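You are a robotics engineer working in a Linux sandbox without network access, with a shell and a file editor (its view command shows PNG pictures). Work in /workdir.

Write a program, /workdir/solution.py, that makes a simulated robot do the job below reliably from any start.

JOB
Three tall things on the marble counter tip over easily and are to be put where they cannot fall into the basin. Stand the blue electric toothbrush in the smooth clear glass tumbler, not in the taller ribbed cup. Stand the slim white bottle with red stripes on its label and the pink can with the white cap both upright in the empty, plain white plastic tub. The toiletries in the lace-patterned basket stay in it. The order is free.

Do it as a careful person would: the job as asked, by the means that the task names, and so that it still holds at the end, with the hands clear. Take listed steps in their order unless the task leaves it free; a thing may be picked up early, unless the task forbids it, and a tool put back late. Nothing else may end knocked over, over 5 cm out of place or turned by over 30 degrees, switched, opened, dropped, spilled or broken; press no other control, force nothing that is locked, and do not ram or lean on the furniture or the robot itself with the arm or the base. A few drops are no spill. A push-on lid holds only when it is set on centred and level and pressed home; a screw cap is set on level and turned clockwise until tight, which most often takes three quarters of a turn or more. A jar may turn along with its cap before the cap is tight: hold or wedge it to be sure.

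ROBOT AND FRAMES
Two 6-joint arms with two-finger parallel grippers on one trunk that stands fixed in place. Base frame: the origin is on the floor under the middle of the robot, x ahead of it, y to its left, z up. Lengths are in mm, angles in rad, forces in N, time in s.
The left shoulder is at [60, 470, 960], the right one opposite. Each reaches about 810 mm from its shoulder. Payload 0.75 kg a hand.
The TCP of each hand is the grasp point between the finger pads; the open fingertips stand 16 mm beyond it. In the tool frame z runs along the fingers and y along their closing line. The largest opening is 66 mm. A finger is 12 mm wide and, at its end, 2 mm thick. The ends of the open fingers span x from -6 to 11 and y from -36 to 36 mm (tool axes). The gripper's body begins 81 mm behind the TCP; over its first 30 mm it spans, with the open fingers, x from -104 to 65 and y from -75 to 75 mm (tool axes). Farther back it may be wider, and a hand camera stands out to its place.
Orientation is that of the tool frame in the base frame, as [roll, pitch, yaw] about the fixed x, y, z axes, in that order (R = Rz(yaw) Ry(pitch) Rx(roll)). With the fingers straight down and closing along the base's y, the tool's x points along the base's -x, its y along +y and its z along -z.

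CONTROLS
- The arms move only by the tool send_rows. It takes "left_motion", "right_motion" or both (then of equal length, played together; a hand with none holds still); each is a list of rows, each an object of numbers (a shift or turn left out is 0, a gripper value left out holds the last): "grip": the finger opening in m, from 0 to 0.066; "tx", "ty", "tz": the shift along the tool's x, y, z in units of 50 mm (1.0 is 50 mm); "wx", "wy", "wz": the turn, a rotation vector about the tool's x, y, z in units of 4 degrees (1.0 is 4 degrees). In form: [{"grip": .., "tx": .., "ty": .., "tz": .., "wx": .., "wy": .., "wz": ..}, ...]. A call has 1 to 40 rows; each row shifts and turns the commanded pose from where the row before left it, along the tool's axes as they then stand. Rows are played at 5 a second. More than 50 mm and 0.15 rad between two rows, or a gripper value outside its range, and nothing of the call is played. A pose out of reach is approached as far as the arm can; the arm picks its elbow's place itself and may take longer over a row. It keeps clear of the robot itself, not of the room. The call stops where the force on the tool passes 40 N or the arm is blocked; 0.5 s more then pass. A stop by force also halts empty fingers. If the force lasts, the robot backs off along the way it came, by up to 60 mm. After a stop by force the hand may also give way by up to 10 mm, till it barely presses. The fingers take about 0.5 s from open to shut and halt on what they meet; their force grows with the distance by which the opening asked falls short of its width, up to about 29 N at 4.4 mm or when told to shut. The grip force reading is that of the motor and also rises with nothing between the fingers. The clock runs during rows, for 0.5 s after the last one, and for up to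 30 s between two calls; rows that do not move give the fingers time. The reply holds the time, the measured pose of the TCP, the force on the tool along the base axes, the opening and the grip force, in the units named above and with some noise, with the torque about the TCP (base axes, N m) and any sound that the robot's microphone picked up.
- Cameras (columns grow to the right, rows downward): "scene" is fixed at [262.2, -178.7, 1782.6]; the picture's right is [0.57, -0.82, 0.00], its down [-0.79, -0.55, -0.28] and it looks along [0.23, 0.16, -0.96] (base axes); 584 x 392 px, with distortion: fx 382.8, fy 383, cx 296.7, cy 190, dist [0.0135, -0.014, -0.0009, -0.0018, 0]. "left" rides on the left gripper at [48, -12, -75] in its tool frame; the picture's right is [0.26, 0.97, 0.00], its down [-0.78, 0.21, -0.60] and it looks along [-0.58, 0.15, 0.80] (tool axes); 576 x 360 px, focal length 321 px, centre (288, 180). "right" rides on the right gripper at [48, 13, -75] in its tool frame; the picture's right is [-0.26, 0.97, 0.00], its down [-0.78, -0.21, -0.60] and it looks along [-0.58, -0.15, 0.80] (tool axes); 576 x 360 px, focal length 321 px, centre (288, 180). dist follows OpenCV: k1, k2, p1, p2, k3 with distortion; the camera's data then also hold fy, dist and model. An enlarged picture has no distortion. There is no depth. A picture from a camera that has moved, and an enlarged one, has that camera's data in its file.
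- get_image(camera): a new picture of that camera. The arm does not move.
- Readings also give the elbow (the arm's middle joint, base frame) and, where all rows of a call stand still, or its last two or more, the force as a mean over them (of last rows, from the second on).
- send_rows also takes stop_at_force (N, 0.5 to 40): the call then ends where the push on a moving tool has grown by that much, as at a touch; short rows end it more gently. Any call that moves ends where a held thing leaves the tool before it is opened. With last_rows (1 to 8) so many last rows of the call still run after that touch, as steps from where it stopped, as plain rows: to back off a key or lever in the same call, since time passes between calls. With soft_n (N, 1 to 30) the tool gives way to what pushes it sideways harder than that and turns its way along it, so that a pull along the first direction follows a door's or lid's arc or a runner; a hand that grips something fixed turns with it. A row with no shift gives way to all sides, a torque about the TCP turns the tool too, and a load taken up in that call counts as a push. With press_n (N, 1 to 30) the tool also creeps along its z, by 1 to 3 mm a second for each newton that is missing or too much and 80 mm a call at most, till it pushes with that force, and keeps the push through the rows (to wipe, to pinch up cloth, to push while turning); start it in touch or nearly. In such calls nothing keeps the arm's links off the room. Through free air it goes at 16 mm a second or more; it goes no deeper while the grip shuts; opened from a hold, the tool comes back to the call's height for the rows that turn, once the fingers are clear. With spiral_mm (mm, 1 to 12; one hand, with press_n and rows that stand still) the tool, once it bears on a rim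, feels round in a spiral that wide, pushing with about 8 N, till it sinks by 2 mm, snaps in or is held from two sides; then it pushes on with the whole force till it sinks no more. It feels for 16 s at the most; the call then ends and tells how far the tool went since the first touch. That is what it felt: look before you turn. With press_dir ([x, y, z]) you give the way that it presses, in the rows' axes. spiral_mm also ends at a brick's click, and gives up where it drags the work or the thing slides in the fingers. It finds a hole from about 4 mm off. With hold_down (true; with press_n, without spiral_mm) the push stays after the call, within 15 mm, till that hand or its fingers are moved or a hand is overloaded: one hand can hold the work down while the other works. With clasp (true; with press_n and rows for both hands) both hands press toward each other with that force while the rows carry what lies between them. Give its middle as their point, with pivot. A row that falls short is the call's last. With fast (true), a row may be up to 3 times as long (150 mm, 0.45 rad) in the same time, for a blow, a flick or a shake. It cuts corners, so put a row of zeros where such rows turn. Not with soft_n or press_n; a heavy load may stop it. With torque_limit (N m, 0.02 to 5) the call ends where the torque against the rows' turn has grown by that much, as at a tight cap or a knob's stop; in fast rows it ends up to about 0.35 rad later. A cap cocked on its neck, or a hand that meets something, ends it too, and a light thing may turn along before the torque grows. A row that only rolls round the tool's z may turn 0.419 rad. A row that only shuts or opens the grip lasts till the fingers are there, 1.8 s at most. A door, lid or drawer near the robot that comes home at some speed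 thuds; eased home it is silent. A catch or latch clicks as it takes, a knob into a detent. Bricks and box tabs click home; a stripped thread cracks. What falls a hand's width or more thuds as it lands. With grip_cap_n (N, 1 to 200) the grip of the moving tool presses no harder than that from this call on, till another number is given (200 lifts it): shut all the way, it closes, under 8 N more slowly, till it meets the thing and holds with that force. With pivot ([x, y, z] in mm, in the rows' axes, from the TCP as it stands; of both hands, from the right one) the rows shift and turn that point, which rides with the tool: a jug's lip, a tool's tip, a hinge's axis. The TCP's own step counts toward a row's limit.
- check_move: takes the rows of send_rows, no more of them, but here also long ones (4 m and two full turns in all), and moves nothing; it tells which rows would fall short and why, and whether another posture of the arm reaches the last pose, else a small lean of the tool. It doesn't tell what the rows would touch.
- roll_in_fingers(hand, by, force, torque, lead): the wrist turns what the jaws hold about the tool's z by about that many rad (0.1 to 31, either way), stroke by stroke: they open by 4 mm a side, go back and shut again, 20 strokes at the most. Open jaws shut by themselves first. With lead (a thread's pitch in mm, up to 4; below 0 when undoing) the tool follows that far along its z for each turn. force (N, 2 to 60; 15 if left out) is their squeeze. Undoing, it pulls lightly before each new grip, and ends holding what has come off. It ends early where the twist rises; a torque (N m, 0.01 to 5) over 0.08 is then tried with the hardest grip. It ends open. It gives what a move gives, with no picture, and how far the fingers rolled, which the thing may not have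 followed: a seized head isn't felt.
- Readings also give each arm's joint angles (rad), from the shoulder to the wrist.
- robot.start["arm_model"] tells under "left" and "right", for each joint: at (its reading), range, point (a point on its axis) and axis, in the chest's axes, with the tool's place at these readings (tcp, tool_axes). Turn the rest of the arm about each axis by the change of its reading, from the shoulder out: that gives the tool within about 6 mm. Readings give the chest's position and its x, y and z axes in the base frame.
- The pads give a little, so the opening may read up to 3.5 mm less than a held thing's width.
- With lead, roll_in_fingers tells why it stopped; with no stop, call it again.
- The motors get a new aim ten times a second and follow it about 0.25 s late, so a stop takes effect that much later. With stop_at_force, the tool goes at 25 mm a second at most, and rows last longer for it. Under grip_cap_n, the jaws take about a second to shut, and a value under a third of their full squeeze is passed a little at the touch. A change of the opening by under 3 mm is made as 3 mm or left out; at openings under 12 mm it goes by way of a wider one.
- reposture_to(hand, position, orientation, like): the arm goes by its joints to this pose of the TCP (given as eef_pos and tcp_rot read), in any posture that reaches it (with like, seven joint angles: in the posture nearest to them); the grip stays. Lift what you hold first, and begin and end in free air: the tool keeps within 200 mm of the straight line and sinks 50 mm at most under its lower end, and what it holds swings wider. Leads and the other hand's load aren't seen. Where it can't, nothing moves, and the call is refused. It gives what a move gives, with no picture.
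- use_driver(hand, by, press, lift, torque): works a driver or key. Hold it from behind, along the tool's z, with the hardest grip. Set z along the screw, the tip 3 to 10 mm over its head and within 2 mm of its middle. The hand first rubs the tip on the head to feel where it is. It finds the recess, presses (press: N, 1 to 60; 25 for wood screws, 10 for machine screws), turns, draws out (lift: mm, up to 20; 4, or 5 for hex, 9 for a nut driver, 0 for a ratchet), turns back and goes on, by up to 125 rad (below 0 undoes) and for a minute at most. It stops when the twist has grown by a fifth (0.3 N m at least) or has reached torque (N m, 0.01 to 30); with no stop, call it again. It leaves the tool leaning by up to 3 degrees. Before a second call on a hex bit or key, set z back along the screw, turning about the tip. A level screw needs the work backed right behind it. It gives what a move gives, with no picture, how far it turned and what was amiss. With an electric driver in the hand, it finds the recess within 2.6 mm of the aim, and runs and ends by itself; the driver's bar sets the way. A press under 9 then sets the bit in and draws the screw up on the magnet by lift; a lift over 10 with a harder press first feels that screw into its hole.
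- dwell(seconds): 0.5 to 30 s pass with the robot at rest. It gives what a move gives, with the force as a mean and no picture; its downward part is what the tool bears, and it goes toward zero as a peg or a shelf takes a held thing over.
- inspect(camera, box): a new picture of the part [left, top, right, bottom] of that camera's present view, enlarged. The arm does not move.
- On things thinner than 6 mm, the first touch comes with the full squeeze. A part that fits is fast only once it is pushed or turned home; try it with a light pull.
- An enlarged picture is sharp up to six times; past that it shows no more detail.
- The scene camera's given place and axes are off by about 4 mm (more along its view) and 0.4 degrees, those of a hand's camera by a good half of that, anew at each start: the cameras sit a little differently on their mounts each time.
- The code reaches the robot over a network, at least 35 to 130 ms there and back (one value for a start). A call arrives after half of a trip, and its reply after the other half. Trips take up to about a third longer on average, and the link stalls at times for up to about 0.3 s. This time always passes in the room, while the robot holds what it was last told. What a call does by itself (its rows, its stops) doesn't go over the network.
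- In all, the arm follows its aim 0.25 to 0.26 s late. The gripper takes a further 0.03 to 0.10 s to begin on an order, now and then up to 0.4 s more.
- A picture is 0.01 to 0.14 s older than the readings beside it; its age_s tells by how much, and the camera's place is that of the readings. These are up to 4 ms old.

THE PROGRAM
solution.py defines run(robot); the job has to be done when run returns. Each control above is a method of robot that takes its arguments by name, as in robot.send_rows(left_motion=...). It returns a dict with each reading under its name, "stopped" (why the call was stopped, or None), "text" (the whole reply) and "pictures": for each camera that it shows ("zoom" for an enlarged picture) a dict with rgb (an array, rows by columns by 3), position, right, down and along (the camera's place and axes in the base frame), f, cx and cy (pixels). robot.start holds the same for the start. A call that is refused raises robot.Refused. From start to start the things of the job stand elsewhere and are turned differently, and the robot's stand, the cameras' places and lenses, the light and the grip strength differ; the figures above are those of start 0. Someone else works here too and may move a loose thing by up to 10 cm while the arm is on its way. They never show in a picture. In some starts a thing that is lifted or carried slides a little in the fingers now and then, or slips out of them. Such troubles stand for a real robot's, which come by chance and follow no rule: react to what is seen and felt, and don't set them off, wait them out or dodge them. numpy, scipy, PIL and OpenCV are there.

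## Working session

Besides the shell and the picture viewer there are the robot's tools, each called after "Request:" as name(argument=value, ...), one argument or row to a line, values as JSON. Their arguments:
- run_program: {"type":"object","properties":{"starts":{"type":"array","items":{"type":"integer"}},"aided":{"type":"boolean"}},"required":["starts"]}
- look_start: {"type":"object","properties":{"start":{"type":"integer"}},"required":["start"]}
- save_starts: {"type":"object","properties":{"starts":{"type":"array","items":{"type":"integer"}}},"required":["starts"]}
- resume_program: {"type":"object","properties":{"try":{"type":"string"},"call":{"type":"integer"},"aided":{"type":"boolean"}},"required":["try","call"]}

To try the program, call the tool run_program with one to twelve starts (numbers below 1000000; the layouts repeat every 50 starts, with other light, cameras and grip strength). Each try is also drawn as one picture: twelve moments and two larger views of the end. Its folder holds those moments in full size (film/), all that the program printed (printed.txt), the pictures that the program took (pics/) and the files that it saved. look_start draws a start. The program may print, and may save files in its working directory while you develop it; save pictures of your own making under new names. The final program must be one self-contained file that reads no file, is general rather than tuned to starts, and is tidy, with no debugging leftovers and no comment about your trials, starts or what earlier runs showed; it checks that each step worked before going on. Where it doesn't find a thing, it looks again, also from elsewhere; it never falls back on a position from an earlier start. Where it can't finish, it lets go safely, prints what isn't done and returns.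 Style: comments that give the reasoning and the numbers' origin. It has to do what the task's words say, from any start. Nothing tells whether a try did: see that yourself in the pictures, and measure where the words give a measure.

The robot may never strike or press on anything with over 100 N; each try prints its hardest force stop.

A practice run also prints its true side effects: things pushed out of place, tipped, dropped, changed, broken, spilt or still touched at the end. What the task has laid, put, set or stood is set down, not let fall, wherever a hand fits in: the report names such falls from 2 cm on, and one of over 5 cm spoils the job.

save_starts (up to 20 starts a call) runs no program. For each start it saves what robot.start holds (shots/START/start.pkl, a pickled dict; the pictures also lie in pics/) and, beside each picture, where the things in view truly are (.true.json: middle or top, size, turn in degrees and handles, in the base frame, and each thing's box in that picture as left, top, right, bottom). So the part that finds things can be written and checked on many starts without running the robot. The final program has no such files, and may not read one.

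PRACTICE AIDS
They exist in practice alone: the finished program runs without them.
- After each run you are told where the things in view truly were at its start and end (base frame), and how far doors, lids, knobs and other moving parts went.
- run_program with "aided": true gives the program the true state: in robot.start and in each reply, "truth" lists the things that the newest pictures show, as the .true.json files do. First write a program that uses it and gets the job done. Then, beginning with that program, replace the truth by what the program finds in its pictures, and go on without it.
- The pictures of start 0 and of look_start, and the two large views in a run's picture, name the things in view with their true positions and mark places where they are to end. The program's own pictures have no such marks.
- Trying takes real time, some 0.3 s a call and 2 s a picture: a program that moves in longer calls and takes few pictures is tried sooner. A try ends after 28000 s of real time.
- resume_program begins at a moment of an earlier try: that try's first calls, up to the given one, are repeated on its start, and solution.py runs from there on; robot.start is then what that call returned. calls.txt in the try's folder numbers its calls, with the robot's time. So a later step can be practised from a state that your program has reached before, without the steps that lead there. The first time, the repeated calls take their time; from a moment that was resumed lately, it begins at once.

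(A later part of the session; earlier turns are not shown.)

Request:
run_program(
  starts=[61,62,63,64,65,66,67,68,69,70,71,72],
  aided=true,
)

```text
start 61: the program ran to its end; ended at 1192 s after 653 calls; force stops 6, the hardest at 42 N; side effects: developer tipped; wipe tub was pushed out of place; picture: runs/017_start61/film.png
truly, at the start (base frame, mm): electric toothbrush middle [514.0, -247.0, 1002.0], turned -27.0 degrees; tooth glass top [600.0, -210.0, 907.0], turned 180.0 degrees; colour developer bottle middle [577.0, 136.0, 966.0], turned 25.0 degrees; white plastic tub top [466.0, -88.0, 899.0], turned 162.0 degrees; hair mousse can middle [684.0, -210.0, 985.0], turned 14.0 degrees; white plastic tub middle [466.0, -88.0, 934.0], turned 162.0 degrees; electric toothbrush head middle [509.0, -258.0, 1103.0], turned to -0.0 degrees (shut 0.0, open 360.0); washing machine power key middle [221.0, -829.0, 768.0], slid to -0.0 (shut 0.0, open 4.0); washing machine half load key middle [181.0, -829.0, 768.0], slid to -0.0 (shut 0.0, open 4.0); electric toothbrush button middle [505.0, -265.0, 985.0], slid to -0.0 (shut 0.0, open 4.0); tooth glass middle [600.0, -210.0, 941.0], turned 180.0 degrees; hair gel tube middle [712.0, 14.0, 1015.0], turned -135.0 degrees; deodorant stick middle [714.0, 93.0, 985.0], turned -110.0 degrees
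truly, at the end (base frame, mm): electric toothbrush middle [599.0, -212.0, 1014.0], turned -27.0 degrees; tooth glass top [600.0, -210.0, 907.0], turned 180.0 degrees; colour developer bottle middle [462.0, -148.0, 921.0], turned -53.0 degrees; white plastic tub top [466.0, -147.0, 899.0], turned 159.0 degrees; hair mousse can middle [692.0, -197.0, 985.0], turned 6.0 degrees; white plastic tub middle [466.0, -147.0, 934.0], turned 159.0 degrees
truly, parts that move: electric toothbrush head turns from 0 (shut) to 360 (open) degrees: -0 at the start, -0 to -0 on the way, -0 at the end; washing machine power key slides from 0 (shut) to 4 (open) mm: -0 at the start, -0 to -0 on the way, -0 at the end; washing machine half load key slides from 0 (shut) to 4 (open) mm: -0 at the start, -0 to -0 on the way, -0 at the end; electric toothbrush button slides from 0 (shut) to 4 (open) mm: -0 at the start, -0 to -0 on the way, -0 at the end; basin hot tap turns from 0 (shut) to 180 (open) degrees: 0 at the start, 0 to 0 on the way, 0 at the end; basin plug rod slides from 0 (shut) to 20 (open) mm: -0 at the start, -0 to -0 on the way, -0 at the end
cpu 429 38:DROP bottle 0.2 | 40:the held thing left the tool; looking again | 104:the can does not come to rest at its place; looking again | 126:the right arm was stopped: stopped in row 5 (right hand): the force on the tool passed its limit at 40 N (the readings are from after the stop); the commanded pose is now the measured one; looking again | 152:the right arm was stopped: stopped in row 4 (right hand): the force on the tool passed its limit at 42 N (the readings are from after the stop); the commanded pose is now the measured one; looking again | 176:the right arm was stopped: stopped in row 4 (right hand): the force on the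 tool passed its limit at 40 N (the readings are from after the stop); the commanded pose is now the measured one; looking again | 237:the can does not come to rest at its place; looking again | 293:the can does not come to rest at its place; looking again | 355:the can

start 62: the program ran to its end; ended at 263 s after 175 calls; force stops 0; side effects: none; picture: runs/017_start62/film.png
truly, at the start (base frame, mm): electric toothbrush middle [479.0, -229.0, 1002.0], turned -114.0 degrees; tooth glass top [594.0, -240.0, 907.0], turned 136.0 degrees; colour developer bottle middle [488.0, 136.0, 966.0], turned -11.0 degrees; white plastic tub top [441.0, -115.0, 899.0], turned -101.0 degrees; hair mousse can middle [586.0, -63.0, 985.0], turned 95.0 degrees; white plastic tub middle [441.0, -115.0, 934.0], turned -101.0 degrees; electric toothbrush head middle [468.0, -224.0, 1103.0], turned to -0.0 degrees (shut 0.0, open 360.0); electric toothbrush button middle [461.0, -221.0, 985.0], slid to -0.0 (shut 0.0, open 4.0); deodorant stick middle [714.0, 93.0, 985.0], turned -110.0 degrees; hair gel tube middle [712.0, 14.0, 1015.0], turned -135.0 degrees
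truly, at the end (base frame, mm): electric toothbrush middle [590.0, -238.0, 1014.0], turned -121.0 degrees; tooth glass top [594.0, -240.0, 907.0], turned 136.0 degrees; colour developer bottle middle [410.0, -95.0, 970.0], turned -51.0 degrees; white plastic tub top [440.0, -115.0, 899.0], turned -101.0 degrees; hair mousse can middle [471.0, -136.0, 989.0], turned 94.0 degrees; white plastic tub middle [440.0, -115.0, 934.0], turned -101.0 degrees; electric toothbrush head middle [580.0, -232.0, 1115.0], turned to 0.0 degrees (shut 0.0, open 360.0)
truly, parts that move: electric toothbrush head turns from 0 (shut) to 360 (open) degrees: -0 at the start, -0 to -0 on the way, 0 at the end; electric toothbrush button slides from 0 (shut) to 4 (open) mm: -0 at the start, -0 to -0 on the way, -0 at the end; basin hot tap turns from 0 (shut) to 180 (open) degrees: 0 at the start, 0 to 0 on the way, 0 at the end; basin plug slides from 0 (shut) to 8 (open) mm: 8 at the start, 8 to 8 on the way, 8 at the end; basin plug rod slides from 0 (shut) to 20 (open) mm: -0 at the start, -0 to -0 on the way, -0 at the end
cpu 91 127:DROP bottle 0.2 | 129:the held thing left the tool; looking again

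start 63: the program ran to its end; ended at 269 s after 170 calls; force stops 0; side effects: none; picture: runs/017_start63/film.png
truly, at the start (base frame, mm): electric toothbrush middle [459.0, -79.0, 1002.0], turned -31.0 degrees; tooth glass top [552.0, -147.0, 907.0], turned -49.0 degrees; colour developer bottle middle [525.0, 200.0, 966.0], turned 164.0 degrees; white plastic tub top [488.0, 52.0, 899.0], turned 179.0 degrees; hair mousse can middle [596.0, -9.0, 985.0], turned 102.0 degrees; electric toothbrush head middle [453.0, -89.0, 1103.0], turned to 0.0 degrees (shut 0.0, open 360.0); white plastic tub middle [488.0, 52.0, 934.0], turned 179.0 degrees; washing machine half load key middle [182.0, -729.0, 768.0], slid to -0.0 (shut 0.0, open 4.0); tooth glass middle [552.0, -147.0, 941.0], turned -49.0 degrees; hair colour box middle [635.0, -995.0, 972.0], turned -172.0 degrees
truly, at the end (base frame, mm): electric toothbrush middle [552.0, -148.0, 1014.0], turned -39.0 degrees; colour developer bottle middle [488.0, 79.0, 970.0], turned 138.0 degrees; hair mousse can middle [504.0, 19.0, 989.0], turned 109.0 degrees; electric toothbrush head middle [544.0, -157.0, 1115.0], turned to 0.0 degrees (shut 0.0, open 360.0); electric toothbrush button middle [539.0, -163.0, 997.0], slid to -0.0 (shut 0.0, open 4.0); white plastic tub middle [489.0, 52.0, 934.0], turned 178.0 degrees; door lever middle [-321.0, -271.0, 1100.0], turned to -0.0 degrees (shut 0.0, open 35.0)
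truly, parts that move: electric toothbrush head turns from 0 (shut) to 360 (open) degrees: 0 at the start, 0 to 0 on the way, 0 at the end; washing machine half load key slides from 0 (shut) to 4 (open) mm: -0 at the start, -0 to -0 on the way, -0 at the end; door thumb turn turns from 0 (shut) to 90 (open) degrees: -0 at the start, -0 to -0 on the way, -0 at the end; door lever turns from 0 (shut) to 35 (open) degrees: -0 at the start, -0 to -0 on the way, -0 at the end; electric toothbrush button slides from 0 (shut) to 4 (open) mm: -0 at the start, -0 to -0 on the way, -0 at the end; basin hot tap turns from 0 (shut) to 180 (open) degrees: 0 at the start, 0 to 0 on the way, 0 at the end
cpu 94 128:heard: thud | 128:DROP bottle 0.2 | 130:the held thing left the tool; looking again | 165:the bottle slid in the fingers; looking again

start 64: the program ran to its end; ended at 527 s after 263 calls; force stops 0; side effects: mousse tipped; mousse was dropped, not set down; picture: runs/017_start64/film.png
truly, at the start (base frame, mm): electric toothbrush middle [385.0, -126.0, 1002.0], turned -84.0 degrees; tooth glass top [510.0, -161.0, 907.0], turned -113.0 degrees; colour developer bottle middle [504.0, 118.0, 966.0], turned 37.0 degrees; white plastic tub top [500.0, -20.0, 899.0], turned -180.0 degrees; hair mousse can middle [613.0, -53.0, 985.0], turned 169.0 degrees; electric toothbrush head middle [373.0, -127.0, 1103.0], turned to -0.0 degrees (shut 0.0, open 360.0); electric toothbrush button middle [366.0, -128.0, 985.0], slid to -0.0 (shut 0.0, open 4.0); tooth glass middle [510.0, -161.0, 941.0], turned -113.0 degrees; white plastic tub middle [500.0, -20.0, 934.0], turned -180.0 degrees; hair gel tube middle [712.0, 64.0, 1015.0], turned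 -135.0 degrees
truly, at the end (base frame, mm): electric toothbrush middle [510.0, -163.0, 1014.0], turned -83.0 degrees; colour developer bottle middle [473.0, 18.0, 970.0], turned 17.0 degrees; hair mousse can middle [513.0, -9.0, 962.0], turned 141.0 degrees; electric toothbrush head middle [498.0, -165.0, 1115.0], turned to -0.0 degrees (shut 0.0, open 360.0); electric toothbrush button middle [491.0, -165.0, 997.0], slid to -0.0 (shut 0.0, open 4.0); tooth glass middle [510.0, -161.0, 941.0], turned -113.0 degrees
truly, parts that move: electric toothbrush head turns from 0 (shut) to 360 (open) degrees: -0 at the start, -0 to -0 on the way, -0 at the end; electric toothbrush button slides from 0 (shut) to 4 (open) mm: -0 at the start, -0 to -0 on the way, -0 at the end; basin hot tap turns from 0 (shut) to 180 (open) degrees: 0 at the start, 0 to 0 on the way, 0 at the end
cpu 287 33:the bottle slid in the fingers; looking again | 110:heard: thud | 110:DROP can 0.0 | 112:the held thing left the tool; looking again | 127:the can is not before the fingers; looking again | 142:the can is not before the fingers; looking again | 157:the can is not before the fingers; looking again | 172:the can is not before the fingers; looking again | 187:the can is not before the fingers; looking again | 202:the can is not before the fingers; looking again | 263:Not done: the can is not seen standing in the tub.

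start 65: the program ran to its end; ended at 381 s after 239 calls; force stops 0; side effects: mousse tipped; mousse was dropped, not set down; picture: runs/017_start65/film.png
truly, at the start (base frame, mm): electric toothbrush middle [497.0, -159.0, 1002.0], turned -156.0 degrees; tooth glass top [594.0, -184.0, 907.0], turned 146.0 degrees; colour developer bottle middle [595.0, 217.0, 966.0], turned -113.0 degrees; white plastic tub top [500.0, 18.0, 899.0], turned 139.0 degrees; hair mousse can middle [635.0, -60.0, 985.0], turned -163.0 degrees; electric toothbrush head middle [492.0, -148.0, 1103.0], turned to -0.0 degrees (shut 0.0, open 360.0); electric toothbrush button middle [489.0, -142.0, 985.0], slid to -0.0 (shut 0.0, open 4.0); white plastic tub middle [500.0, 18.0, 934.0], turned 139.0 degrees; tooth glass middle [594.0, -184.0, 941.0], turned 146.0 degrees
truly, at the end (base frame, mm): electric toothbrush middle [595.0, -184.0, 1014.0], turned -163.0 degrees; tooth glass top [594.0, -184.0, 907.0], turned 146.0 degrees; colour developer bottle middle [492.0, -14.0, 970.0], turned -88.0 degrees; hair mousse can middle [498.0, 61.0, 966.0], turned 144.0 degrees
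truly, parts that move: electric toothbrush head turns from 0 (shut) to 360 (open) degrees: -0 at the start, -0 to -0 on the way, 0 at the end; electric toothbrush button slides from 0 (shut) to 4 (open) mm: -0 at the start, -0 to -0 on the way, -0 at the end; basin hot tap turns from 0 (shut) to 180 (open) degrees: 0 at the start, 0 to 0 on the way, 0 at the end
cpu 142 134:DROP can 0.2 | 136:the held thing left the tool; looking again | 189:the can is not before the fingers; looking again

start 66: the program ran to its end; ended at 317 s after 209 calls; force stops 0; side effects: none; picture: runs/017_start66/film.png
truly, at the start (base frame, mm): electric toothbrush middle [523.0, -113.0, 1002.0], turned 169.0 degrees; tooth glass top [600.0, -110.0, 907.0], turned -180.0 degrees; colour developer bottle middle [533.0, 242.0, 966.0], turned -62.0 degrees; white plastic tub top [478.0, 17.0, 899.0], turned -87.0 degrees; hair mousse can middle [605.0, 81.0, 985.0], turned 3.0 degrees; white plastic tub middle [478.0, 17.0, 934.0], turned -87.0 degrees; electric toothbrush head middle [525.0, -101.0, 1103.0], turned to -0.0 degrees (shut 0.0, open 360.0); hair colour box middle [635.0, -995.0, 972.0], turned -172.0 degrees; tooth glass middle [600.0, -110.0, 941.0], turned -180.0 degrees
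truly, at the end (base frame, mm): electric toothbrush middle [603.0, -110.0, 1014.0], turned 167.0 degrees; tooth glass top [600.0, -110.0, 907.0], turned 180.0 degrees; colour developer bottle middle [445.0, 25.0, 970.0], turned -93.0 degrees; white plastic tub top [478.0, 17.0, 899.0], turned -87.0 degrees; hair mousse can middle [511.0, 2.0, 989.0], turned 26.0 degrees; white plastic tub middle [478.0, 17.0, 934.0], turned -87.0 degrees
truly, parts that move: electric toothbrush head turns from 0 (shut) to 360 (open) degrees: -0 at the start, -0 to 0.2 on the way, 0.2 at the end; electric toothbrush button slides from 0 (shut) to 4 (open) mm: -0 at the start, -0 to -0 on the way, -0 at the end; basin hot tap turns from 0 (shut) to 180 (open) degrees: 0 at the start, 0 to 0 on the way, 0 at the end; basin plug slides from 0 (shut) to 8 (open) mm: 8 at the start, 8 to 8 on the way, 8 at the end
cpu 99 82:the can slid in the fingers; looking again | 116:DROP can 0.2 | 118:the held thing left the tool; looking again

start 67: the program ran to its end; ended at 357 s after 211 calls; force stops 0; side effects: none; picture: runs/017_start67/film.png
truly, at the start (base frame, mm): electric toothbrush middle [438.0, -202.0, 1002.0], turned -41.0 degrees; tooth glass top [536.0, -188.0, 907.0], turned -88.0 degrees; colour developer bottle middle [598.0, 136.0, 966.0], turned 37.0 degrees; white plastic tub top [452.0, -39.0, 899.0], turned 58.0 degrees; hair mousse can middle [613.0, -27.0, 985.0], turned -78.0 degrees; white plastic tub middle [452.0, -39.0, 934.0], turned 58.0 degrees; electric toothbrush head middle [430.0, -211.0, 1103.0], turned to -0.0 degrees (shut 0.0, open 360.0); electric toothbrush button middle [425.0, -217.0, 985.0], slid to -0.0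 (shut 0.0, open 4.0); tooth glass middle [536.0, -188.0, 941.0], turned -88.0 degrees; hair gel tube middle [712.0, 64.0, 1015.0], turned -135.0 degrees
truly, at the end (base frame, mm): electric toothbrush middle [533.0, -189.0, 1014.0], turned -48.0 degrees; tooth glass top [536.0, -188.0, 907.0], turned -88.0 degrees; colour developer bottle middle [415.0, -51.0, 970.0], turned 8.0 degrees; hair mousse can middle [490.0, -33.0, 989.0], turned -56.0 degrees; white plastic tub middle [440.0, -48.0, 934.0], turned 75.0 degrees; electric toothbrush head middle [524.0, -197.0, 1115.0], turned to 0.0 degrees (shut 0.0, open 360.0); electric toothbrush button middle [519.0, -202.0, 997.0], slid to -0.0 (shut 0.0, open 4.0)
truly, parts that move: electric toothbrush head turns from 0 (shut) to 360 (open) degrees: -0 at the start, -0 to -0 on the way, 0 at the end; electric toothbrush button slides from 0 (shut) to 4 (open) mm: -0 at the start, -0 to -0 on the way, -0 at the end; basin plug slides from 0 (shut) to 8 (open) mm: 8 at the start, 8 to 8 on the way, 8 at the end; basin hot tap turns from 0 (shut) to 180 (open) degrees: 0 at the start, 0 to 0 on the way, 0 at the end; basin plug rod slides from 0 (shut) to 20 (open) mm: -0 at the start, -0 to -0 on the way, -0 at the end
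cpu 120 126:heard: thud | 126:DROP bottle 0.0 | 128:the held thing left the tool; looking again | 163:the bottle is not before the fingers; looking again

start 68: the program ran to its end; ended at 1249 s after 536 calls; force stops 3, the hardest at 40 N; side effects: developer tipped; wipe tub was pushed out of place; wipe tub is still touched; developer was dropped, not set down; wipe tub was dropped, not set down; picture: runs/017_start68/film.png
truly, at the start (base frame, mm): electric toothbrush middle [526.0, -219.0, 1002.0], turned 87.0 degrees; tooth glass top [599.0, -245.0, 907.0], turned 1.0 degrees; colour developer bottle middle [548.0, 102.0, 966.0], turned 126.0 degrees; white plastic tub top [482.0, -105.0, 899.0], turned 97.0 degrees; hair mousse can middle [706.0, -152.0, 985.0], turned -77.0 degrees; electric toothbrush head middle [538.0, -220.0, 1103.0], turned to 0.0 degrees (shut 0.0, open 360.0); electric toothbrush button middle [545.0, -220.0, 985.0], slid to -0.0 (shut 0.0, open 4.0); white plastic tub middle [482.0, -105.0, 934.0], turned 97.0 degrees; tooth glass middle [599.0, -245.0, 941.0], turned 1.0 degrees; hair gel tube middle [712.0, -36.0, 1015.0], turned -135.0 degrees; deodorant stick middle [714.0, 43.0, 985.0], turned -110.0 degrees
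truly, at the end (base frame, mm): electric toothbrush middle [585.0, -262.0, 1014.0], turned 79.0 degrees; colour developer bottle middle [112.0, -173.0, 859.0], turned 152.0 degrees; white plastic tub top [109.0, -175.0, 837.0], turned -176.0 degrees; hair mousse can middle [530.0, -88.0, 985.0], turned -64.0 degrees; white plastic tub middle [109.0, -175.0, 872.0], turned -176.0 degrees
truly, parts that move: electric toothbrush head turns from 0 (shut) to 360 (open) degrees: 0 at the start, 0 to 0 on the way, -0 at the end; electric toothbrush button slides from 0 (shut) to 4 (open) mm: -0 at the start, -0 to -0 on the way, -0 at the end; basin hot tap turns from 0 (shut) to 180 (open) degrees: 0 at the start, 0 to 0 on the way, 0 at the end; basin plug rod slides from 0 (shut) to 20 (open) mm: -0 at the start, -0 to -0 on the way, -0 at the end
cpu 663 37:heard: thud | 37:DROP bottle 0.0 | 39:the held thing left the tool; looking again | 63:the right arm was stopped: stopped in row 4 (right hand): the force on the tool passed its limit at 40 N (the readings are from after the stop); the commanded pose is now the measured one; looking again | 85:the right arm was stopped: stopped in row 5 (right hand): the force on the tool passed its limit at 40 N (the readings are from after the stop); the commanded pose is now the measured one; looking again | 109:the right arm was stopped: stopped in row 2 (right hand): the force on the tool passed its limit at 40 N (the readings are from after the stop); the commanded pose is now the measured one; looking again | 117:heard: thud | 128:the bottle is not before the fingers; looking again | 147:the bottle is not before the fingers; looking again | 166:the bottle is not before the fingers; looking agai

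start 69: the program ran to its end; ended at 323 s after 193 calls; force stops 0; side effects: none; picture: runs/017_start69/film.png
truly, at the start (base frame, mm): electric toothbrush middle [399.0, -92.0, 1002.0], turned 104.0 degrees; tooth glass top [501.0, -101.0, 907.0], turned -32.0 degrees; colour developer bottle middle [577.0, 269.0, 966.0], turned -89.0 degrees; white plastic tub top [488.0, 74.0, 899.0], turned 152.0 degrees; hair mousse can middle [613.0, -17.0, 985.0], turned -102.0 degrees; white plastic tub middle [488.0, 74.0, 934.0], turned 152.0 degrees; electric toothbrush head middle [411.0, -89.0, 1103.0], turned to 0.0 degrees (shut 0.0, open 360.0); tooth glass middle [501.0, -101.0, 941.0], turned -32.0 degrees; hair gel tube middle [712.0, 114.0, 1015.0], turned -135.0 degrees; deodorant stick middle [714.0, 193.0, 985.0], turned -110.0 degrees; hair colour box middle [635.0, -995.0, 972.0], turned -172.0 degrees; dental floss card middle [719.0, 258.0, 968.0], turned -95.0 degrees
truly, at the end (base frame, mm): electric toothbrush middle [500.0, -104.0, 1014.0], turned 97.0 degrees; tooth glass top [501.0, -101.0, 907.0], turned -32.0 degrees; colour developer bottle middle [441.0, 29.0, 970.0], turned -113.0 degrees; white plastic tub top [484.0, 60.0, 899.0], turned 156.0 degrees; hair mousse can middle [512.0, 80.0, 989.0], turned -81.0 degrees; electric toothbrush head middle [512.0, -103.0, 1115.0], turned to -0.0 degrees (shut 0.0, open 360.0); tooth glass middle [501.0, -101.0, 941.0], turned -32.0 degrees; white plastic tub middle [484.0, 60.0, 934.0], turned 156.0 degrees
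truly, parts that move: electric toothbrush head turns from 0 (shut) to 360 (open) degrees: 0 at the start, 0 to 0 on the way, -0 at the end; basin hot tap turns from 0 (shut) to 180 (open) degrees: 0 at the start, 0 to 0 on the way, 0 at the end; basin plug slides from 0 (shut) to 8 (open) mm: 8 at the start, 8 to 8 on the way, 8 at the end
cpu 124 131:DROP bottle 0.2 | 133:the held thing left the tool; looking again

start 70: the program ran to its end; ended at 320 s after 206 calls; force stops 0; side effects: none; picture: runs/017_start70/film.png
truly, at the start (base frame, mm): electric toothbrush middle [517.0, -86.0, 1002.0], turned -176.0 degrees; tooth glass top [600.0, -110.0, 907.0], turned 180.0 degrees; colour developer bottle middle [506.0, 180.0, 966.0], turned 0.0 degrees; white plastic tub top [513.0, 62.0, 899.0], turned 79.0 degrees; hair mousse can middle [684.0, -74.0, 985.0], turned 37.0 degrees; electric toothbrush head middle [516.0, -74.0, 1103.0], turned to 0.0 degrees (shut 0.0, open 360.0); electric toothbrush button middle [516.0, -67.0, 985.0], slid to -0.0 (shut 0.0, open 4.0); white plastic tub middle [513.0, 62.0, 934.0], turned 79.0 degrees; tooth glass middle [600.0, -110.0, 941.0], turned 180.0 degrees
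truly, at the end (base frame, mm): electric toothbrush middle [601.0, -109.0, 1014.0], turned 170.0 degrees; colour developer bottle middle [546.0, 73.0, 970.0], turned -12.0 degrees; white plastic tub top [513.0, 62.0, 899.0], turned 79.0 degrees; hair mousse can middle [477.0, 62.0, 989.0], turned 29.0 degrees
truly, parts that move: electric toothbrush head turns from 0 (shut) to 360 (open) degrees: 0 at the start, 0 to 0 on the way, 0 at the end; electric toothbrush button slides from 0 (shut) to 4 (open) mm: -0 at the start, -0 to -0 on the way, -0 at the end; basin hot tap turns from 0 (shut) to 180 (open) degrees: 0 at the start, 0 to 0 on the way, 0 at the end
cpu 97 79:the can slid in the fingers; looking again | 159:heard: thud | 159:DROP brush 0.0 | 161:the held thing left the tool; looking again

start 71: the program ran to its end; ended at 1425 s after 856 calls; force stops 0; side effects: developer tipped; developer was dropped, not set down; picture: runs/017_start71/film.png
truly, at the start (base frame, mm): electric toothbrush middle [437.0, -147.0, 1002.0], turned 44.0 degrees; tooth glass top [572.0, -178.0, 907.0], turned 175.0 degrees; colour developer bottle middle [610.0, 254.0, 966.0], turned 150.0 degrees; white plastic tub top [488.0, -16.0, 899.0], turned -20.0 degrees; hair mousse can middle [684.0, -71.0, 985.0], turned 56.0 degrees; electric toothbrush head middle [445.0, -156.0, 1103.0], turned to -0.0 degrees (shut 0.0, open 360.0); white plastic tub middle [488.0, -16.0, 934.0], turned -20.0 degrees
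truly, at the end (base frame, mm): electric toothbrush middle [559.0, -191.0, 1014.0], turned 30.0 degrees; tooth glass top [562.0, -190.0, 907.0], turned 180.0 degrees; colour developer bottle middle [504.0, -79.0, 951.0], turned -179.0 degrees; hair mousse can middle [669.0, -84.0, 985.0], turned 51.0 degrees; electric toothbrush head middle [565.0, -202.0, 1115.0], turned to -0.0 degrees (shut 0.0, open 360.0)
truly, parts that move: electric toothbrush head turns from 0 (shut) to 360 (open) degrees: -0 at the start, -0 to -0 on the way, -0 at the end; electric toothbrush button slides from 0 (shut) to 4 (open) mm: -0 at the start, -0 to -0 on the way, -0 at the end; basin hot tap turns from 0 (shut) to 180 (open) degrees: 0 at the start, 0 to 0 on the way, 0 at the end; basin plug slides from 0 (shut) to 8 (open) mm: 8 at the start, 8 to 8 on the way, 8 at the end; basin plug rod slides from 0 (shut) to 20 (open) mm: -0 at the start, -0 to -0 on the way, -0 at the end
cpu 599 35:heard: thud | 35:DROP bottle 0.0 | 37:the held thing left the tool; looking again | 57:the bottle is not before the fingers; looking again | 79:the bottle is not before the fingers; looking again | 92:the bottle is not before the fingers; looking again | 105:the bottle is not before the fingers; looking again | 118:the bottle is not before the fingers; looking again | 131:the bottle is not before the fingers; looking again | 222:the hand does not get to its place; looking again | 328:the hand does not get to its place | 340:the hand does not get to its place; looking again | 433:the hand does not get to its place; looking again | 529:the hand does not get to its place; looking again | 624:the hand does not get to its place; looking again | 709:the hand does not get to its place; looking again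 | 791:the hand does not get to its place; looking again | 856:Not done: the bottle is not see

start 72: the program ran to its end; ended at 253 s after 169 calls; force stops 0; side effects: none; picture: runs/017_start72/film.png
truly, at the start (base frame, mm): electric toothbrush middle [382.0, -191.0, 1002.0], turned -46.0 degrees; colour developer bottle middle [533.0, 55.0, 966.0], turned -128.0 degrees; white plastic tub top [508.0, -64.0, 899.0], turned -94.0 degrees; hair mousse can middle [638.0, -145.0, 985.0], turned -118.0 degrees; electric toothbrush head middle [373.0, -199.0, 1103.0], turned to 0.0 degrees (shut 0.0, open 360.0); electric toothbrush button middle [368.0, -205.0, 985.0], slid to -0.0 (shut 0.0, open 4.0); white plastic tub middle [508.0, -64.0, 934.0], turned -94.0 degrees; tooth glass middle [535.0, -258.0, 941.0], turned 28.0 degrees; hair gel tube middle [712.0, 14.0, 1015.0], turned -135.0 degrees; deodorant stick middle [714.0, 93.0, 985.0], turned -110.0 degrees
truly, at the end (base frame, mm): electric toothbrush middle [530.0, -259.0, 1014.0], turned -75.0 degrees; tooth glass top [535.0, -258.0, 907.0], turned 28.0 degrees; colour developer bottle middle [480.0, -49.0, 970.0], turned -151.0 degrees; hair mousse can middle [540.0, -82.0, 989.0], turned -103.0 degrees; electric toothbrush head middle [518.0, -262.0, 1115.0], turned to 0.0 degrees (shut 0.0, open 360.0); electric toothbrush button middle [511.0, -264.0, 997.0], slid to -0.0 (shut 0.0, open 4.0); white plastic tub middle [508.0, -64.0, 934.0], turned -94.0 degrees; tooth glass middle [535.0, -258.0, 941.0], turned 28.0 degrees
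truly, parts that move: electric toothbrush head turns from 0 (shut) to 360 (open) degrees: 0 at the start, 0 to 0 on the way, 0 at the end; electric toothbrush button slides from 0 (shut) to 4 (open) mm: -0 at the start, -0 to -0 on the way, -0 at the end; basin hot tap turns from 0 (shut) to 180 (open) degrees: 0 at the start, 0 to 0 on the way, 0 at the end; basin plug rod slides from 0 (shut) to 20 (open) mm: -0 at the start, -0 to -0 on the way, -0 at the end
cpu 82 78:heard: thud | 78:DROP brush 0.0 | 80:the held thing left the tool; looking again | 164:the brush slid in the fingers; looking again
```

```bash
cd /workdir/runs && cut -c1-230 017_start68/trace.txt | awk '/DROP/{p=1} p' | grep -v '^found\|^way' | head -120
```

```text
PRINT DROP bottle 0.0
TROUBLE the held thing left the tool 0 T[499.0, -106.0, 921.0] tilt 90 z[891.0, 951.0]
  38 t60.5 open     [ 510.6  -87.2 1128.2  -37.3   17.5    3.3] lead[ 2.4 -0.8 -2.2] w57.0 F[-14.3, 24.2, -7.8]  T[499.0, -106.0, 921.0] tilt 90 z[891.0, 951.0]
  39 t63.2 back     [ 457.3  -46.9 1129.7  -36.9   18.8    4.2] lead[-3.6  3.3 16. ] w57.0 F[12.6, -21.9, 3.1]  T[499.0, -106.0, 921.0] tilt 90 z[891.0, 951.0]
PRINT the held thing left the tool; looking again
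glass 0.91 glass@[ 595.2 -243.2  895. ] ax[0. 0.] False T[599.0, -245.0, 941.0] tilt 0 z[895.0, 987.0]
tub 1.02 tub@[ 492.9 -101.1  895. ] ax[0. 0.] yaw94 False T[497.0, -102.0, 934.0] tilt 0 z[895.0, 973.0]
brush 0.82 brush@[ 522.2 -217.5  895. ] ax[0. 0.] T[526.0, -219.0, 1002.0] tilt 0 z[895.0, 1110.0]
can 0.84 can@[ 701.4 -151.3  895. ] ax[0. 0.] T[706.0, -152.0, 985.0] tilt 0 z[895.0, 1075.0]
bottle 0.46 bottle@[432.6 -70.8 921. ] ax[ 50.5 -27.1] T[499.0, -106.0, 921.0] tilt 90 z[891.0, 951.0]
JOB bottle right -0.99 [ 485.1 -100.   927.9  -28.2   78.     8. ] [ 338.9 -302.8  924.   -90.    78.     0. ] 60 bottle@[ 338.9 -242.8  917. ] ax[ -0.  -57.3] T[499.0, -106.0, 921.0] tilt 90 z[891.0, 951.0]
glass 0.89 glass@[ 595.2 -243.6  895. ] ax[0. 0.] False T[599.0, -245.0, 941.0] tilt 0 z[895.0, 987.0]
tub 0.70 tub@[ 492.8 -101.   895. ] ax[0. 0.] yaw94 True T[497.0, -102.0, 934.0] tilt 0 z[895.0, 973.0]
brush 0.83 brush@[ 522.2 -217.5  895. ] ax[0. 0.] T[526.0, -219.0, 1002.0] tilt 0 z[895.0, 1110.0]
can 0.84 can@[ 701.5 -151.3  895. ] ax[0. 0.] T[706.0, -152.0, 985.0] tilt 0 z[895.0, 1075.0]
bottle 0.14 bottle@[ 340.  -250.8  895. ] ax[0. 0.] T[499.0, -106.0, 921.0] tilt 90 z[891.0, 951.0]
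sight 0.21 bottle@[434.8 -74.5 918.2] ax[ 51.5 -25.1] [ 3.2 -1.7 -2.5] T[499.0, -106.0, 921.0] tilt 90 z[891.0, 951.0]
  50 t86.0 approach [ 471.3 -104.3 1001.5  -28.    77.9    8. ] lead[ 2.  -1.2  0.3] w62.1 F[-16.2, -15.4, -5.6] [ 17.    2.6 -76.1   2.1  -0.2  -0. ] T[499.0, -106.0, 921.0] tilt 90 z[891.0, 951.0]
sight 0.22 bottle@[436.3 -75.2 916. ] ax[ 51.5 -25.1] [ 1.5 -0.6 -1.8] T[499.0, -106.0, 921.0] tilt 90 z[891.0, 951.0]
  52 t94.6 approach [ 482.9 -104.8  972.5  -26.3   77.8    8.4] lead[ 0.6 -1.4 -5.5] w62.1 F[2.1, 5.0, 6.7] [  6.9   2.5 -48.8   0.5  -0.1  -0.4] T[499.0, -106.0, 921.0] tilt 90 z[891.0, 951.0]
sight 0.26 bottle@[433.7 -77.4 915.4] ax[ 52. -24.] [-2. -1. -0.] T[499.0, -108.0, 921.0] tilt 90 z[891.0, 951.0]
  54 t96.7 approach [ 487.4 -101.   942.6  -25.5   77.6    8.5] lead[ 0.5 -4.  -8.7] w61.4 F[5.3, 7.3, 11.6] [  0.4  -2.3 -19.    0.9  -0.   -0.6] T[499.0, -108.0, 921.0] tilt 90 z[891.0, 951.0]
sight 0.27 bottle@[434.9 -77.5 915.4] ax[ 52.1 -23.9] [ 1.1 -0.  -0.1] T[499.0, -108.0, 921.0] tilt 90 z[891.0, 951.0]
  56 t98.7 approach [489.6 -99.8 941.2 -24.9  76.8   9.8] lead[ -1.4  -7.6 -26.3] w59.8 F[7.2, 11.5, 23.9] [ -0.7  -3.6 -17.7   0.4   0.7  -1.9] T[499.0, -108.0, 921.0] tilt 90 z[891.0, 951.0]
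sight 0.26 bottle@[435.6 -78.3 915.1] ax[ 52.1 -23.8] [ 0.8 -0.6 -0.5] T[499.0, -108.0, 921.0] tilt 90 z[891.0, 951.0]
  58 t100.6 approach [489.7 -99.8 940.7 -24.7  76.7  10. ] lead[ -2.2 -11.1 -43.5] w59.5 F[-18.7, -12.3, 19.2] [  0.   -4.2 -17.8   0.4   0.8  -2.1] T[499.0, -108.0, 921.0] tilt 90 z[891.0, 951.0]
sight 0.26 bottle@[433.7 -77.7 914.6] ax[ 52.3 -23.4] [-1.8  1.   0.2] T[500.0, -108.0, 921.0] tilt 90 z[891.0, 951.0]
  60 t102.5 approach [ 490.2 -100.   940.4  -24.6   76.7    9.9] lead[ -2.6 -15.1 -60.9] w59.5 F[-19.6, -10.8, 30.0] [ -2.2  -3.  -17.3   0.6   0.7  -2. ] T[500.0, -108.0, 921.0] tilt 90 z[891.0, 951.0]
   STOP stopped in row 4 (right hand): the force on the tool passed its limit at 40 N (the readings are from after the stop); the commanded pose is now the measured one
  62 t105.7 open     [ 490.7 -100.3  941.1  -24.3   76.6    9.8] lead[-0.2  0.   0. ] w59.2 F[8.9, 8.3, 4.5]  T[500.0, -108.0, 921.0] tilt 90 z[891.0, 951.0]
  63 t108.7 back     [ 478.  -109.2 1004.1  -24.7   76.9    8.3] lead[-1.4  0.6 18.2] w62.1 F[-0.9, -1.1, -9.0]  T[498.0, -110.0, 921.0] tilt 90 z[891.0, 951.0]
PRINT the right arm was stopped: stopped in row 4 (right hand): the force on the tool passed its limit at 40 N (the readings are from after the stop); the commanded pose is now the measured one; looking again
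glass 0.90 glass@[ 595.5 -243.7  895. ] ax[0. 0.] False T[599.0, -245.0, 941.0] tilt 0 z[895.0, 987.0]
tub 1.07 tub@[ 492.1 -105.4  895. ] ax[0. 0.] yaw96 False T[496.0, -106.0, 934.0] tilt 0 z[895.0, 973.0]
brush 0.83 brush@[ 522.3 -217.5  895. ] ax[0. 0.] T[526.0, -219.0, 1002.0] tilt 0 z[895.0, 1110.0]
can 0.84 can@[ 701.4 -151.3  895. ] ax[0. 0.] T[706.0, -152.0, 985.0] tilt 0 z[895.0, 1075.0]
bottle 0.47 bottle@[430.6 -77.3 921. ] ax[ 51.5 -25.2] T[498.0, -110.0, 921.0] tilt 90 z[891.0, 951.0]
JOB bottle right -0.99 [ 484.1 -104.5  927.9  -26.1   78.     8. ] [ 348.9 -292.8  924.   -90.    78.     0. ] 60 bottle@[ 348.9 -232.8  917. ] ax[ -0.  -57.3] T[498.0, -110.0, 921.0] tilt 90 z[891.0, 951.0]
glass 0.88 glass@[ 595.2 -243.2  895. ] ax[0. 0.] False T[599.0, -245.0, 941.0] tilt 0 z[895.0, 987.0]
tub 0.69 tub@[ 492.  -105.1  895. ] ax[0. 0.] yaw96 True T[496.0, -106.0, 934.0] tilt 0 z[895.0, 973.0]
brush 0.82 brush@[ 522.1 -217.5  895. ] ax[0. 0.] T[526.0, -219.0, 1002.0] tilt 0 z[895.0, 1110.0]
can 0.85 can@[ 701.4 -151.3  895. ] ax[0. 0.] T[706.0, -152.0, 985.0] tilt 0 z[895.0, 1075.0]
bottle 0.14 bottle@[ 362.1 -155.6  895. ] ax[0. 0.] T[498.0, -110.0, 921.0] tilt 90 z[891.0, 951.0]
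sight 0.18 bottle@[431.8 -81.  918.5] ax[ 52.5 -23. ] [ 2.3 -1.4 -1.8] T[498.0, -110.0, 921.0] tilt 90 z[891.0, 951.0]
  74 t131.7 approach [ 469.6 -110.6 1007.4  -25.8   77.8    8.4] lead[ 2.9  0.2 -5.6] w62.1 F[-15.8, -14.8, -4.8] [ 16.8   4.7 -81.3   2.2  -0.1  -0.4] T[498.0, -110.0, 921.0] tilt 90 z[891.0, 951.0]
sight 0.20 bottle@[429.9 -79.5 916.4] ax[ 52.4 -23.2] [-2.   1.4 -2.4] T[498.0, -110.0, 921.0] tilt 90 z[891.0, 951.0]
  76 t140.5 approach [ 481.  -107.6  970.6  -24.1   77.6    8.7] lead[ 1.6 -1.8 -8.8] w62.1 F[3.9, 4.3, 5.6] [  3.4   3.  -47.    0.3   0.1  -0.7] T[498.0, -110.0, 921.0] tilt 90 z[891.0, 951.0]
sight 0.25 bottle@[434.5 -81.7 916.5] ax[ 52.5 -23. ] [ 4.7 -2.1  0.1] T[498.0, -110.0, 921.0] tilt 90 z[891.0, 951.0]
  78 t142.7 approach [ 482.7 -105.   946.3  -23.3   77.4    8.4] lead[  0.7  -2.7 -15.8] w61.8 F[-9.6, -6.9, 6.0] [  6.3  -1.7 -22.6  -0.3   0.2  -0.4] T[498.0, -110.0, 921.0] tilt 90 z[891.0, 951.0]
sight 0.26 bottle@[435.  -81.3 915.5] ax[ 52.5 -22.9] [ 0.6  0.5 -0.3] T[499.0, -110.0, 921.0] tilt 90 z[891.0, 951.0]
  80 t144.7 approach [ 489.1 -102.3  941.9  -23.2   76.9    9.7] lead[  0.6  -7.1 -34. ] w60.2 F[-0.7, 2.7, 22.5] [  0.5  -3.8 -18.5  -0.3   0.8  -1.7] T[499.0, -110.0, 921.0] tilt 90 z[891.0, 951.0]
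sight 0.27 bottle@[435.9 -81.3 915. ] ax[ 52.5 -22.8] [ 0.9  0.1 -0.4] T[500.0, -110.0, 921.0] tilt 90 z[891.0, 951.0]
  82 t146.8 approach [ 490.3 -101.8  940.9  -23.2   76.8   10.1] lead[ -0.1 -11.4 -51.5] w59.5 F[-9.6, -1.9, 28.5] [  0.2  -4.2 -18.   -0.2   0.9  -2.1] T[500.0, -110.0, 921.0] tilt 90 z[891.0, 951.0]
   STOP stopped in row 5 (right hand): the force on the tool passed its limit at 40 N (the readings are from after the stop); the commanded pose is now the measured one
  84 t150.3 open     [ 491.2 -101.6  941.2  -23.3   76.7   10.1] lead[-0.5 -0.1 -0.1] w58.9 F[8.0, 8.2, 5.1]  T[501.0, -110.0, 921.0] tilt 90 z[891.0, 951.0]
  85 t153.3 back     [ 478.9 -110.2 1005.6  -23.6   77.1    8.8] lead[-1.8 -0.3 16.7] w62.1 F[-1.3, 0.0, -9.0]  T[499.0, -112.0, 921.0] tilt 90 z[891.0, 951.0]
PRINT the right arm was stopped: stopped in row 5 (right hand): the force on the tool passed its limit at 40 N (the readings are from after the stop); the commanded pose is now the measured one; looking again
glass 0.91 glass@[ 595.3 -243.2  895. ] ax[0. 0.] False T[599.0, -245.0, 941.0] tilt 0 z[895.0, 987.0]
tub 1.06 tub@[ 492.5 -107.6  895. ] ax[0. 0.] yaw97 False T[496.0, -109.0, 934.0] tilt 0 z[895.0, 973.0]
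brush 0.82 brush@[ 522.2 -217.6  895. ] ax[0. 0.] T[526.0, -219.0, 1002.0] tilt 0 z[895.0, 1110.0]
can 0.83 can@[ 701.5 -151.3  895. ] ax[0. 0.] T[706.0, -152.0, 985.0] tilt 0 z[895.0, 1075.0]
bottle 0.46 bottle@[430.7 -80.3 921. ] ax[ 51.8 -24.5] T[499.0, -112.0, 921.0] tilt 90 z[891.0, 951.0]
JOB bottle right -0.88 [ 484.5 -106.8  927.9  -25.3   84.     8. ] [ 348.9 -292.8  924.   -90.    84.     0. ] 60 bottle@[ 348.9 -232.8  917. ] ax[ -0.  -57.3] T[499.0, -112.0, 921.0] tilt 90 z[891.0, 951.0]
glass 0.89 glass@[ 595.3 -243.2  895. ] ax[0. 0.] False T[599.0, -245.0, 941.0] tilt 0 z[895.0, 987.0]
tub 0.46 tub@[ 492.3 -107.5  895. ] ax[0. 0.] yaw97 True T[496.0, -109.0, 934.0] tilt 0 z[895.0, 973.0]
brush 0.82 brush@[ 522.3 -217.7  895. ] ax[0. 0.] T[526.0, -219.0, 1002.0] tilt 0 z[895.0, 1110.0]
can 0.86 can@[ 701.4 -151.3  895. ] ax[0. 0.] T[706.0, -152.0, 985.0] tilt 0 z[895.0, 1075.0]
bottle 0.14 bottle@[ 340.  -250.9  895. ] ax[0. 0.] T[499.0, -112.0, 921.0] tilt 90 z[891.0, 951.0]
sight 0.17 bottle@[431.3 -83.3 916.8] ax[ 52.6 -22.7] [ 1.5 -1.1 -2.7] T[499.0, -112.0, 921.0] tilt 90 z[891.0, 951.0]
  96 t176.2 approach [ 477.1 -115.4 1007.3  -25.2   83.7    8.5] lead[-0.6  0.8 -5.2] w62.1 F[-16.6, -13.0, -5.5] [  8.9   7.4 -82.1   2.1   0.   -0.6] T[499.0, -112.0, 921.0] tilt 90 z[891.0, 951.0]
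sight 0.25 bottle@[431.2 -83.3 914.7] ax[ 52.7 -22.3] [ 0.1  0.4 -1.5] T[499.0, -112.0, 921.0] tilt 90 z[891.0, 951.0]
  98 t184.7 approach [ 480.8 -111.7  970.7  -23.7   83.5    8.4] lead[-0.   0.1 -9.2] w62.1 F[3.3, 2.9, 7.1] [  5.2   4.1 -47.    1.    0.1  -0.4] T[499.0, -112.0, 921.0] tilt 90 z[891.0, 951.0]
sight 0.29 bottle@[430.8 -88.6 915.6] ax[ 53.3 -21.1] [ 0.1 -4.  -0. ] T[498.0, -115.0, 921.0] tilt 90 z[891.0, 951.0]
  100 t186.8 approach [ 484.4 -108.1  942.8  -22.6   83.7    7.9] lead[ -0.1  -1.2 -12.5] w61.8 F[1.1, 1.6, 8.0] [  1.8  -3.5 -19.2   1.2  -0.2   0. ] T[498.0, -115.0, 921.0] tilt 90 z[891.0, 951.0]
sight 0.29 bottle@[431.6 -88.8 914.8] ax[ 53.3 -20.9] [ 0.8 -0.1 -0.5] T[499.0, -116.0, 921.0] tilt 90 z[891.0, 951.0]
  102 t188.8 approach [ 486.6 -106.3  940.6  -22.2   82.5   10.2] lead[ -0.6  -6.4 -29.5] w59.5 F[9.7, 12.0, 23.4] [  0.4  -5.3 -17.5   0.9   0.9  -2.2] T[499.0, -116.0, 921.0] tilt 90 z[891.0, 951.0]
sight 0.29 bottle@[430.7 -89.4 914.8] ax[ 53.5 -20.4] [-0.7 -0.   0.1] T[499.0, -116.0, 921.0] tilt 90 z[891.0, 951.0]
  104 t190.8 approach [ 486.6 -106.6  940.3  -21.6   82.8   10.2] lead[ -0.2 -11.5 -46.7] w59.2 F[-20.6, -10.4, 20.2] [ -0.3  -5.  -17.1   0.9   0.6  -2.3] T[499.0, -116.0, 921.0] tilt 90 z[891.0, 951.0]
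sight 0.29 bottle@[431.4 -90.4 914.5] ax[ 53.7 -19.9] [ 0.9 -0.5 -0.4] T[499.0, -116.0, 921.0] tilt 90 z[891.0, 951.0]
  106 t192.7 approach [ 487.1 -107.3  939.4  -21.2   82.8    9.7] lead[ -1.  -15.8 -62.9] w58.9 F[-16.3, -7.2, 31.5] [  0.1  -4.8 -16.6   1.    0.5  -1.8] T[499.0, -116.0, 921.0] tilt 90 z[891.0, 951.0]
   STOP stopped in row 2 (right hand): the force on the tool passed its limit at 40 N (the readings are from after the stop); the commanded pose is now the measured one
  108 t195.6 open     [ 487.9 -107.2  939.8  -21.    82.7    9.5] lead[-0.4 -0.1  0. ] w58.6 F[11.2, 10.5, 6.9]  T[500.0, -116.0, 921.0] tilt 90 z[891.0, 951.0]
  109 t198.5 back     [ 478.3 -115.6 1001.4  -21.5   83.9    7.6] lead[-0.3 -1.7 20.1] w58.9 F[-0.8, -1.4, -11.2]  T[491.0, -124.0, 982.0] tilt 90 z[952.0, 1012.0]
PRINT the right arm was stopped: stopped in row 2 (right hand): the force on the tool passed its limit at 40 N (the readings are from after the stop); the commanded pose is now the measured one; looking again
glass 0.91 glass@[ 595.3 -243.2  895. ] ax[0. 0.] False T[599.0, -245.0, 941.0] tilt 0 z[895.0, 987.0]
tub 0.25 tub@[ 394.4 -228.   895. ] ax[0. 0.] yaw152 False T[129.0, -180.0, 1120.0] tilt 14 z[1065.0, 1175.0]
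brush 0.83 brush@[ 522.3 -217.5  895. ] ax[0. 0.] T[526.0, -219.0, 1002.0] tilt 0 z[895.0, 1110.0]
can 0.84 can@[ 701.5 -151.3  895. ] ax[0. 0.] T[706.0, -152.0, 985.0] tilt 0 z[895.0, 1075.0]
bottle 0.29 bottle@[ 332.9 -224.2  917. ] ax[28.7 49.6] T[136.0, -178.0, 1109.0] tilt 80 z[1069.0, 1148.0]
glass 0.05 glass@[ 672.1 -149.1  895. ] ax[0. 0.] True T[599.0, -245.0, 941.0] tilt 0 z[895.0, 987.0]
tub 0.19 tub@[397.6 -49.  895. ] ax[0. 0.] yaw147 True T[129.0, -182.0, 1119.0] tilt 13 z[1065.0, 1173.0]
brush 0.37 brush@[ 518.2 -203.1  895. ] ax[0. 0.] T[526.0, -219.0, 1002.0] tilt 0 z[895.0, 1110.0]
   TXT heard: thud
JOB bottle right -2.24 [ 360.5 -170.9  923.4   59.9  108.   -24. ] [ 354.  -207.8  955.   -45.    18.     0. ] 60 bottle@[ 358.9 -212.8  895. ] ax[0. 0.] T[112.0, -172.0, 859.0] tilt 90 z[829.0, 888.0]
glass 0.91 glass@[ 595.3 -243.2  895. ] ax[0. 0.] False T[599.0, -245.0, 941.0] tilt 0 z[895.0, 987.0]
tub 0.20 tub@[500.6 176.5 895. ] ax[0. 0.] yaw5 False T[109.0, -175.0, 872.0] tilt 0 z[833.0, 911.0]
brush 0.83 brush@[ 522.3 -217.6  895. ] ax[0. 0.] T[526.0, -219.0, 1002.0] tilt 0 z[895.0, 1110.0]
can 0.84 can@[ 701.5 -151.3  895. ] ax[0. 0.] T[706.0, -152.0, 985.0] tilt 0 z[895.0, 1075.0]
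bottle 0.11 bottle@[466.9 108.3 895. ] ax[0. 0.] T[112.0, -173.0, 859.0] tilt 90 z[829.0, 889.0]
sight -0.02 bottle@[ 326.2 -209.1  910.7] ax[28.2 49.9] [-7.3 15.4 -8.4] T[112.0, -173.0, 859.0] tilt 90 z[829.0, 889.0]
sight -0.02 bottle@[ 313.6 -211.5  928. ] ax[26.3 50.9] [-21.8  14.1   9.4] T[112.0, -173.0, 859.0] tilt 90 z[829.0, 889.0]
  127 t257.9 open     [ 326.9 -167.5  995.    59.3  106.8  -24.3] lead[-0.2 -1.4  6.4] w61.8 F[8.0, 13.9, 1.4]  T[112.0, -173.0, 859.0] tilt 90 z[829.0, 889.0]
  128 t260.9 back     [ 305.3 -146.1 1079.6   58.3  104.9  -24.3] lead[ 0.7  2.1 -2.6] w61.8 F[-7.6, -17.7, -10.3]  T[112.0, -173.0, 859.0] tilt 90 z[829.0, 889.0]
PRINT the bottle is not before the fingers; looking again
glass 0.90 glass@[ 595.1 -243.5  895. ] ax[0. 0.] False T[599.0, -245.0, 941.0] tilt 0 z[895.0, 987.0]
tub 0.25 tub@[ 394.3 -228.1  895. ] ax[0. 0.] yaw152 False T[109.0, -175.0, 872.0] tilt 0 z[833.0, 911.0]
brush 0.83 brush@[ 522.3 -217.6  895. ] ax[0. 0.] T[526.0, -219.0, 1002.0] tilt 0 z[895.0, 1110.0]
can 0.84 can@[ 701.4 -151.3  895. ] ax[0. 0.] T[706.0, -152.0, 985.0] tilt 0 z[895.0, 1075.0]
bottle 0.27 bottle@[ 377.1 -148.   917. ] ax[-28.7 -49.6] T[112.0, -173.0, 859.0] tilt 90 z[829.0, 889.0]
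glass 0.06 glass@[ 692.5 -158.8  895. ] ax[0. 0.] True T[599.0, -245.0, 941.0] tilt 0 z[895.0, 987.0]
tub 0.19 tub@[397.1 -49.  895. ] ax[0. 0.] yaw148 True T[109.0, -175.0, 872.0] tilt 0 z[833.0, 911.0]
brush 0.37 brush@[ 516.4 -198.6  895. ] ax[0. 0.] T[526.0, -219.0, 1002.0] tilt 0 z[895.0, 1110.0]
JOB bottle right -2.84 [ 347.1 -199.9  924.3 -120.1  119.7    0. ] [ 298.9 -495.8  955.   -90.    30.     0. ] 60 bottle@[ 298.9 -502.8  895. ] ax[0. 0.] T[112.0, -173.0, 859.0] tilt 90 z[829.0, 889.0]
glass 0.91 glass@[ 595.3 -243.2  895. ] ax[0. 0.] False T[599.0, -245.0, 941.0] tilt 0 z[895.0, 987.0]
tub 0.23 tub@[ 326.8 -142.3  895. ] ax[0. 0.] yaw0 False T[109.0, -175.0, 872.0] tilt 0 z[833.0, 911.0]
brush 0.83 brush@[ 522.3 -217.6  895. ] ax[0. 0.] T[526.0, -219.0, 1002.0] tilt 0 z[895.0, 1110.0]
can 0.84 can@[ 701.4 -151.3  895. ] ax[0. 0.] T[706.0, -152.0, 985.0] tilt 0 z[895.0, 1075.0]
bottle 0.14 bottle@[ 356.8 -163.5  895. ] ax[0. 0.] T[112.0, -173.0, 859.0] tilt 90 z[829.0, 889.0]
sight 0.07 bottle@[ 370.9 -156.2  911.7] ax[-26.1 -51. ] [-3.5 -9.6 -4.7] T[112.0, -173.0, 859.0] tilt 90 z[829.0, 889.0]
sight 0.06 bottle@[ 377.9 -131.2  918.6] ax[-26.7 -50.7] [ 2.8 15.7  1.1] T[112.0, -173.0, 859.0] tilt 90 z[829.0, 889.0]
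```

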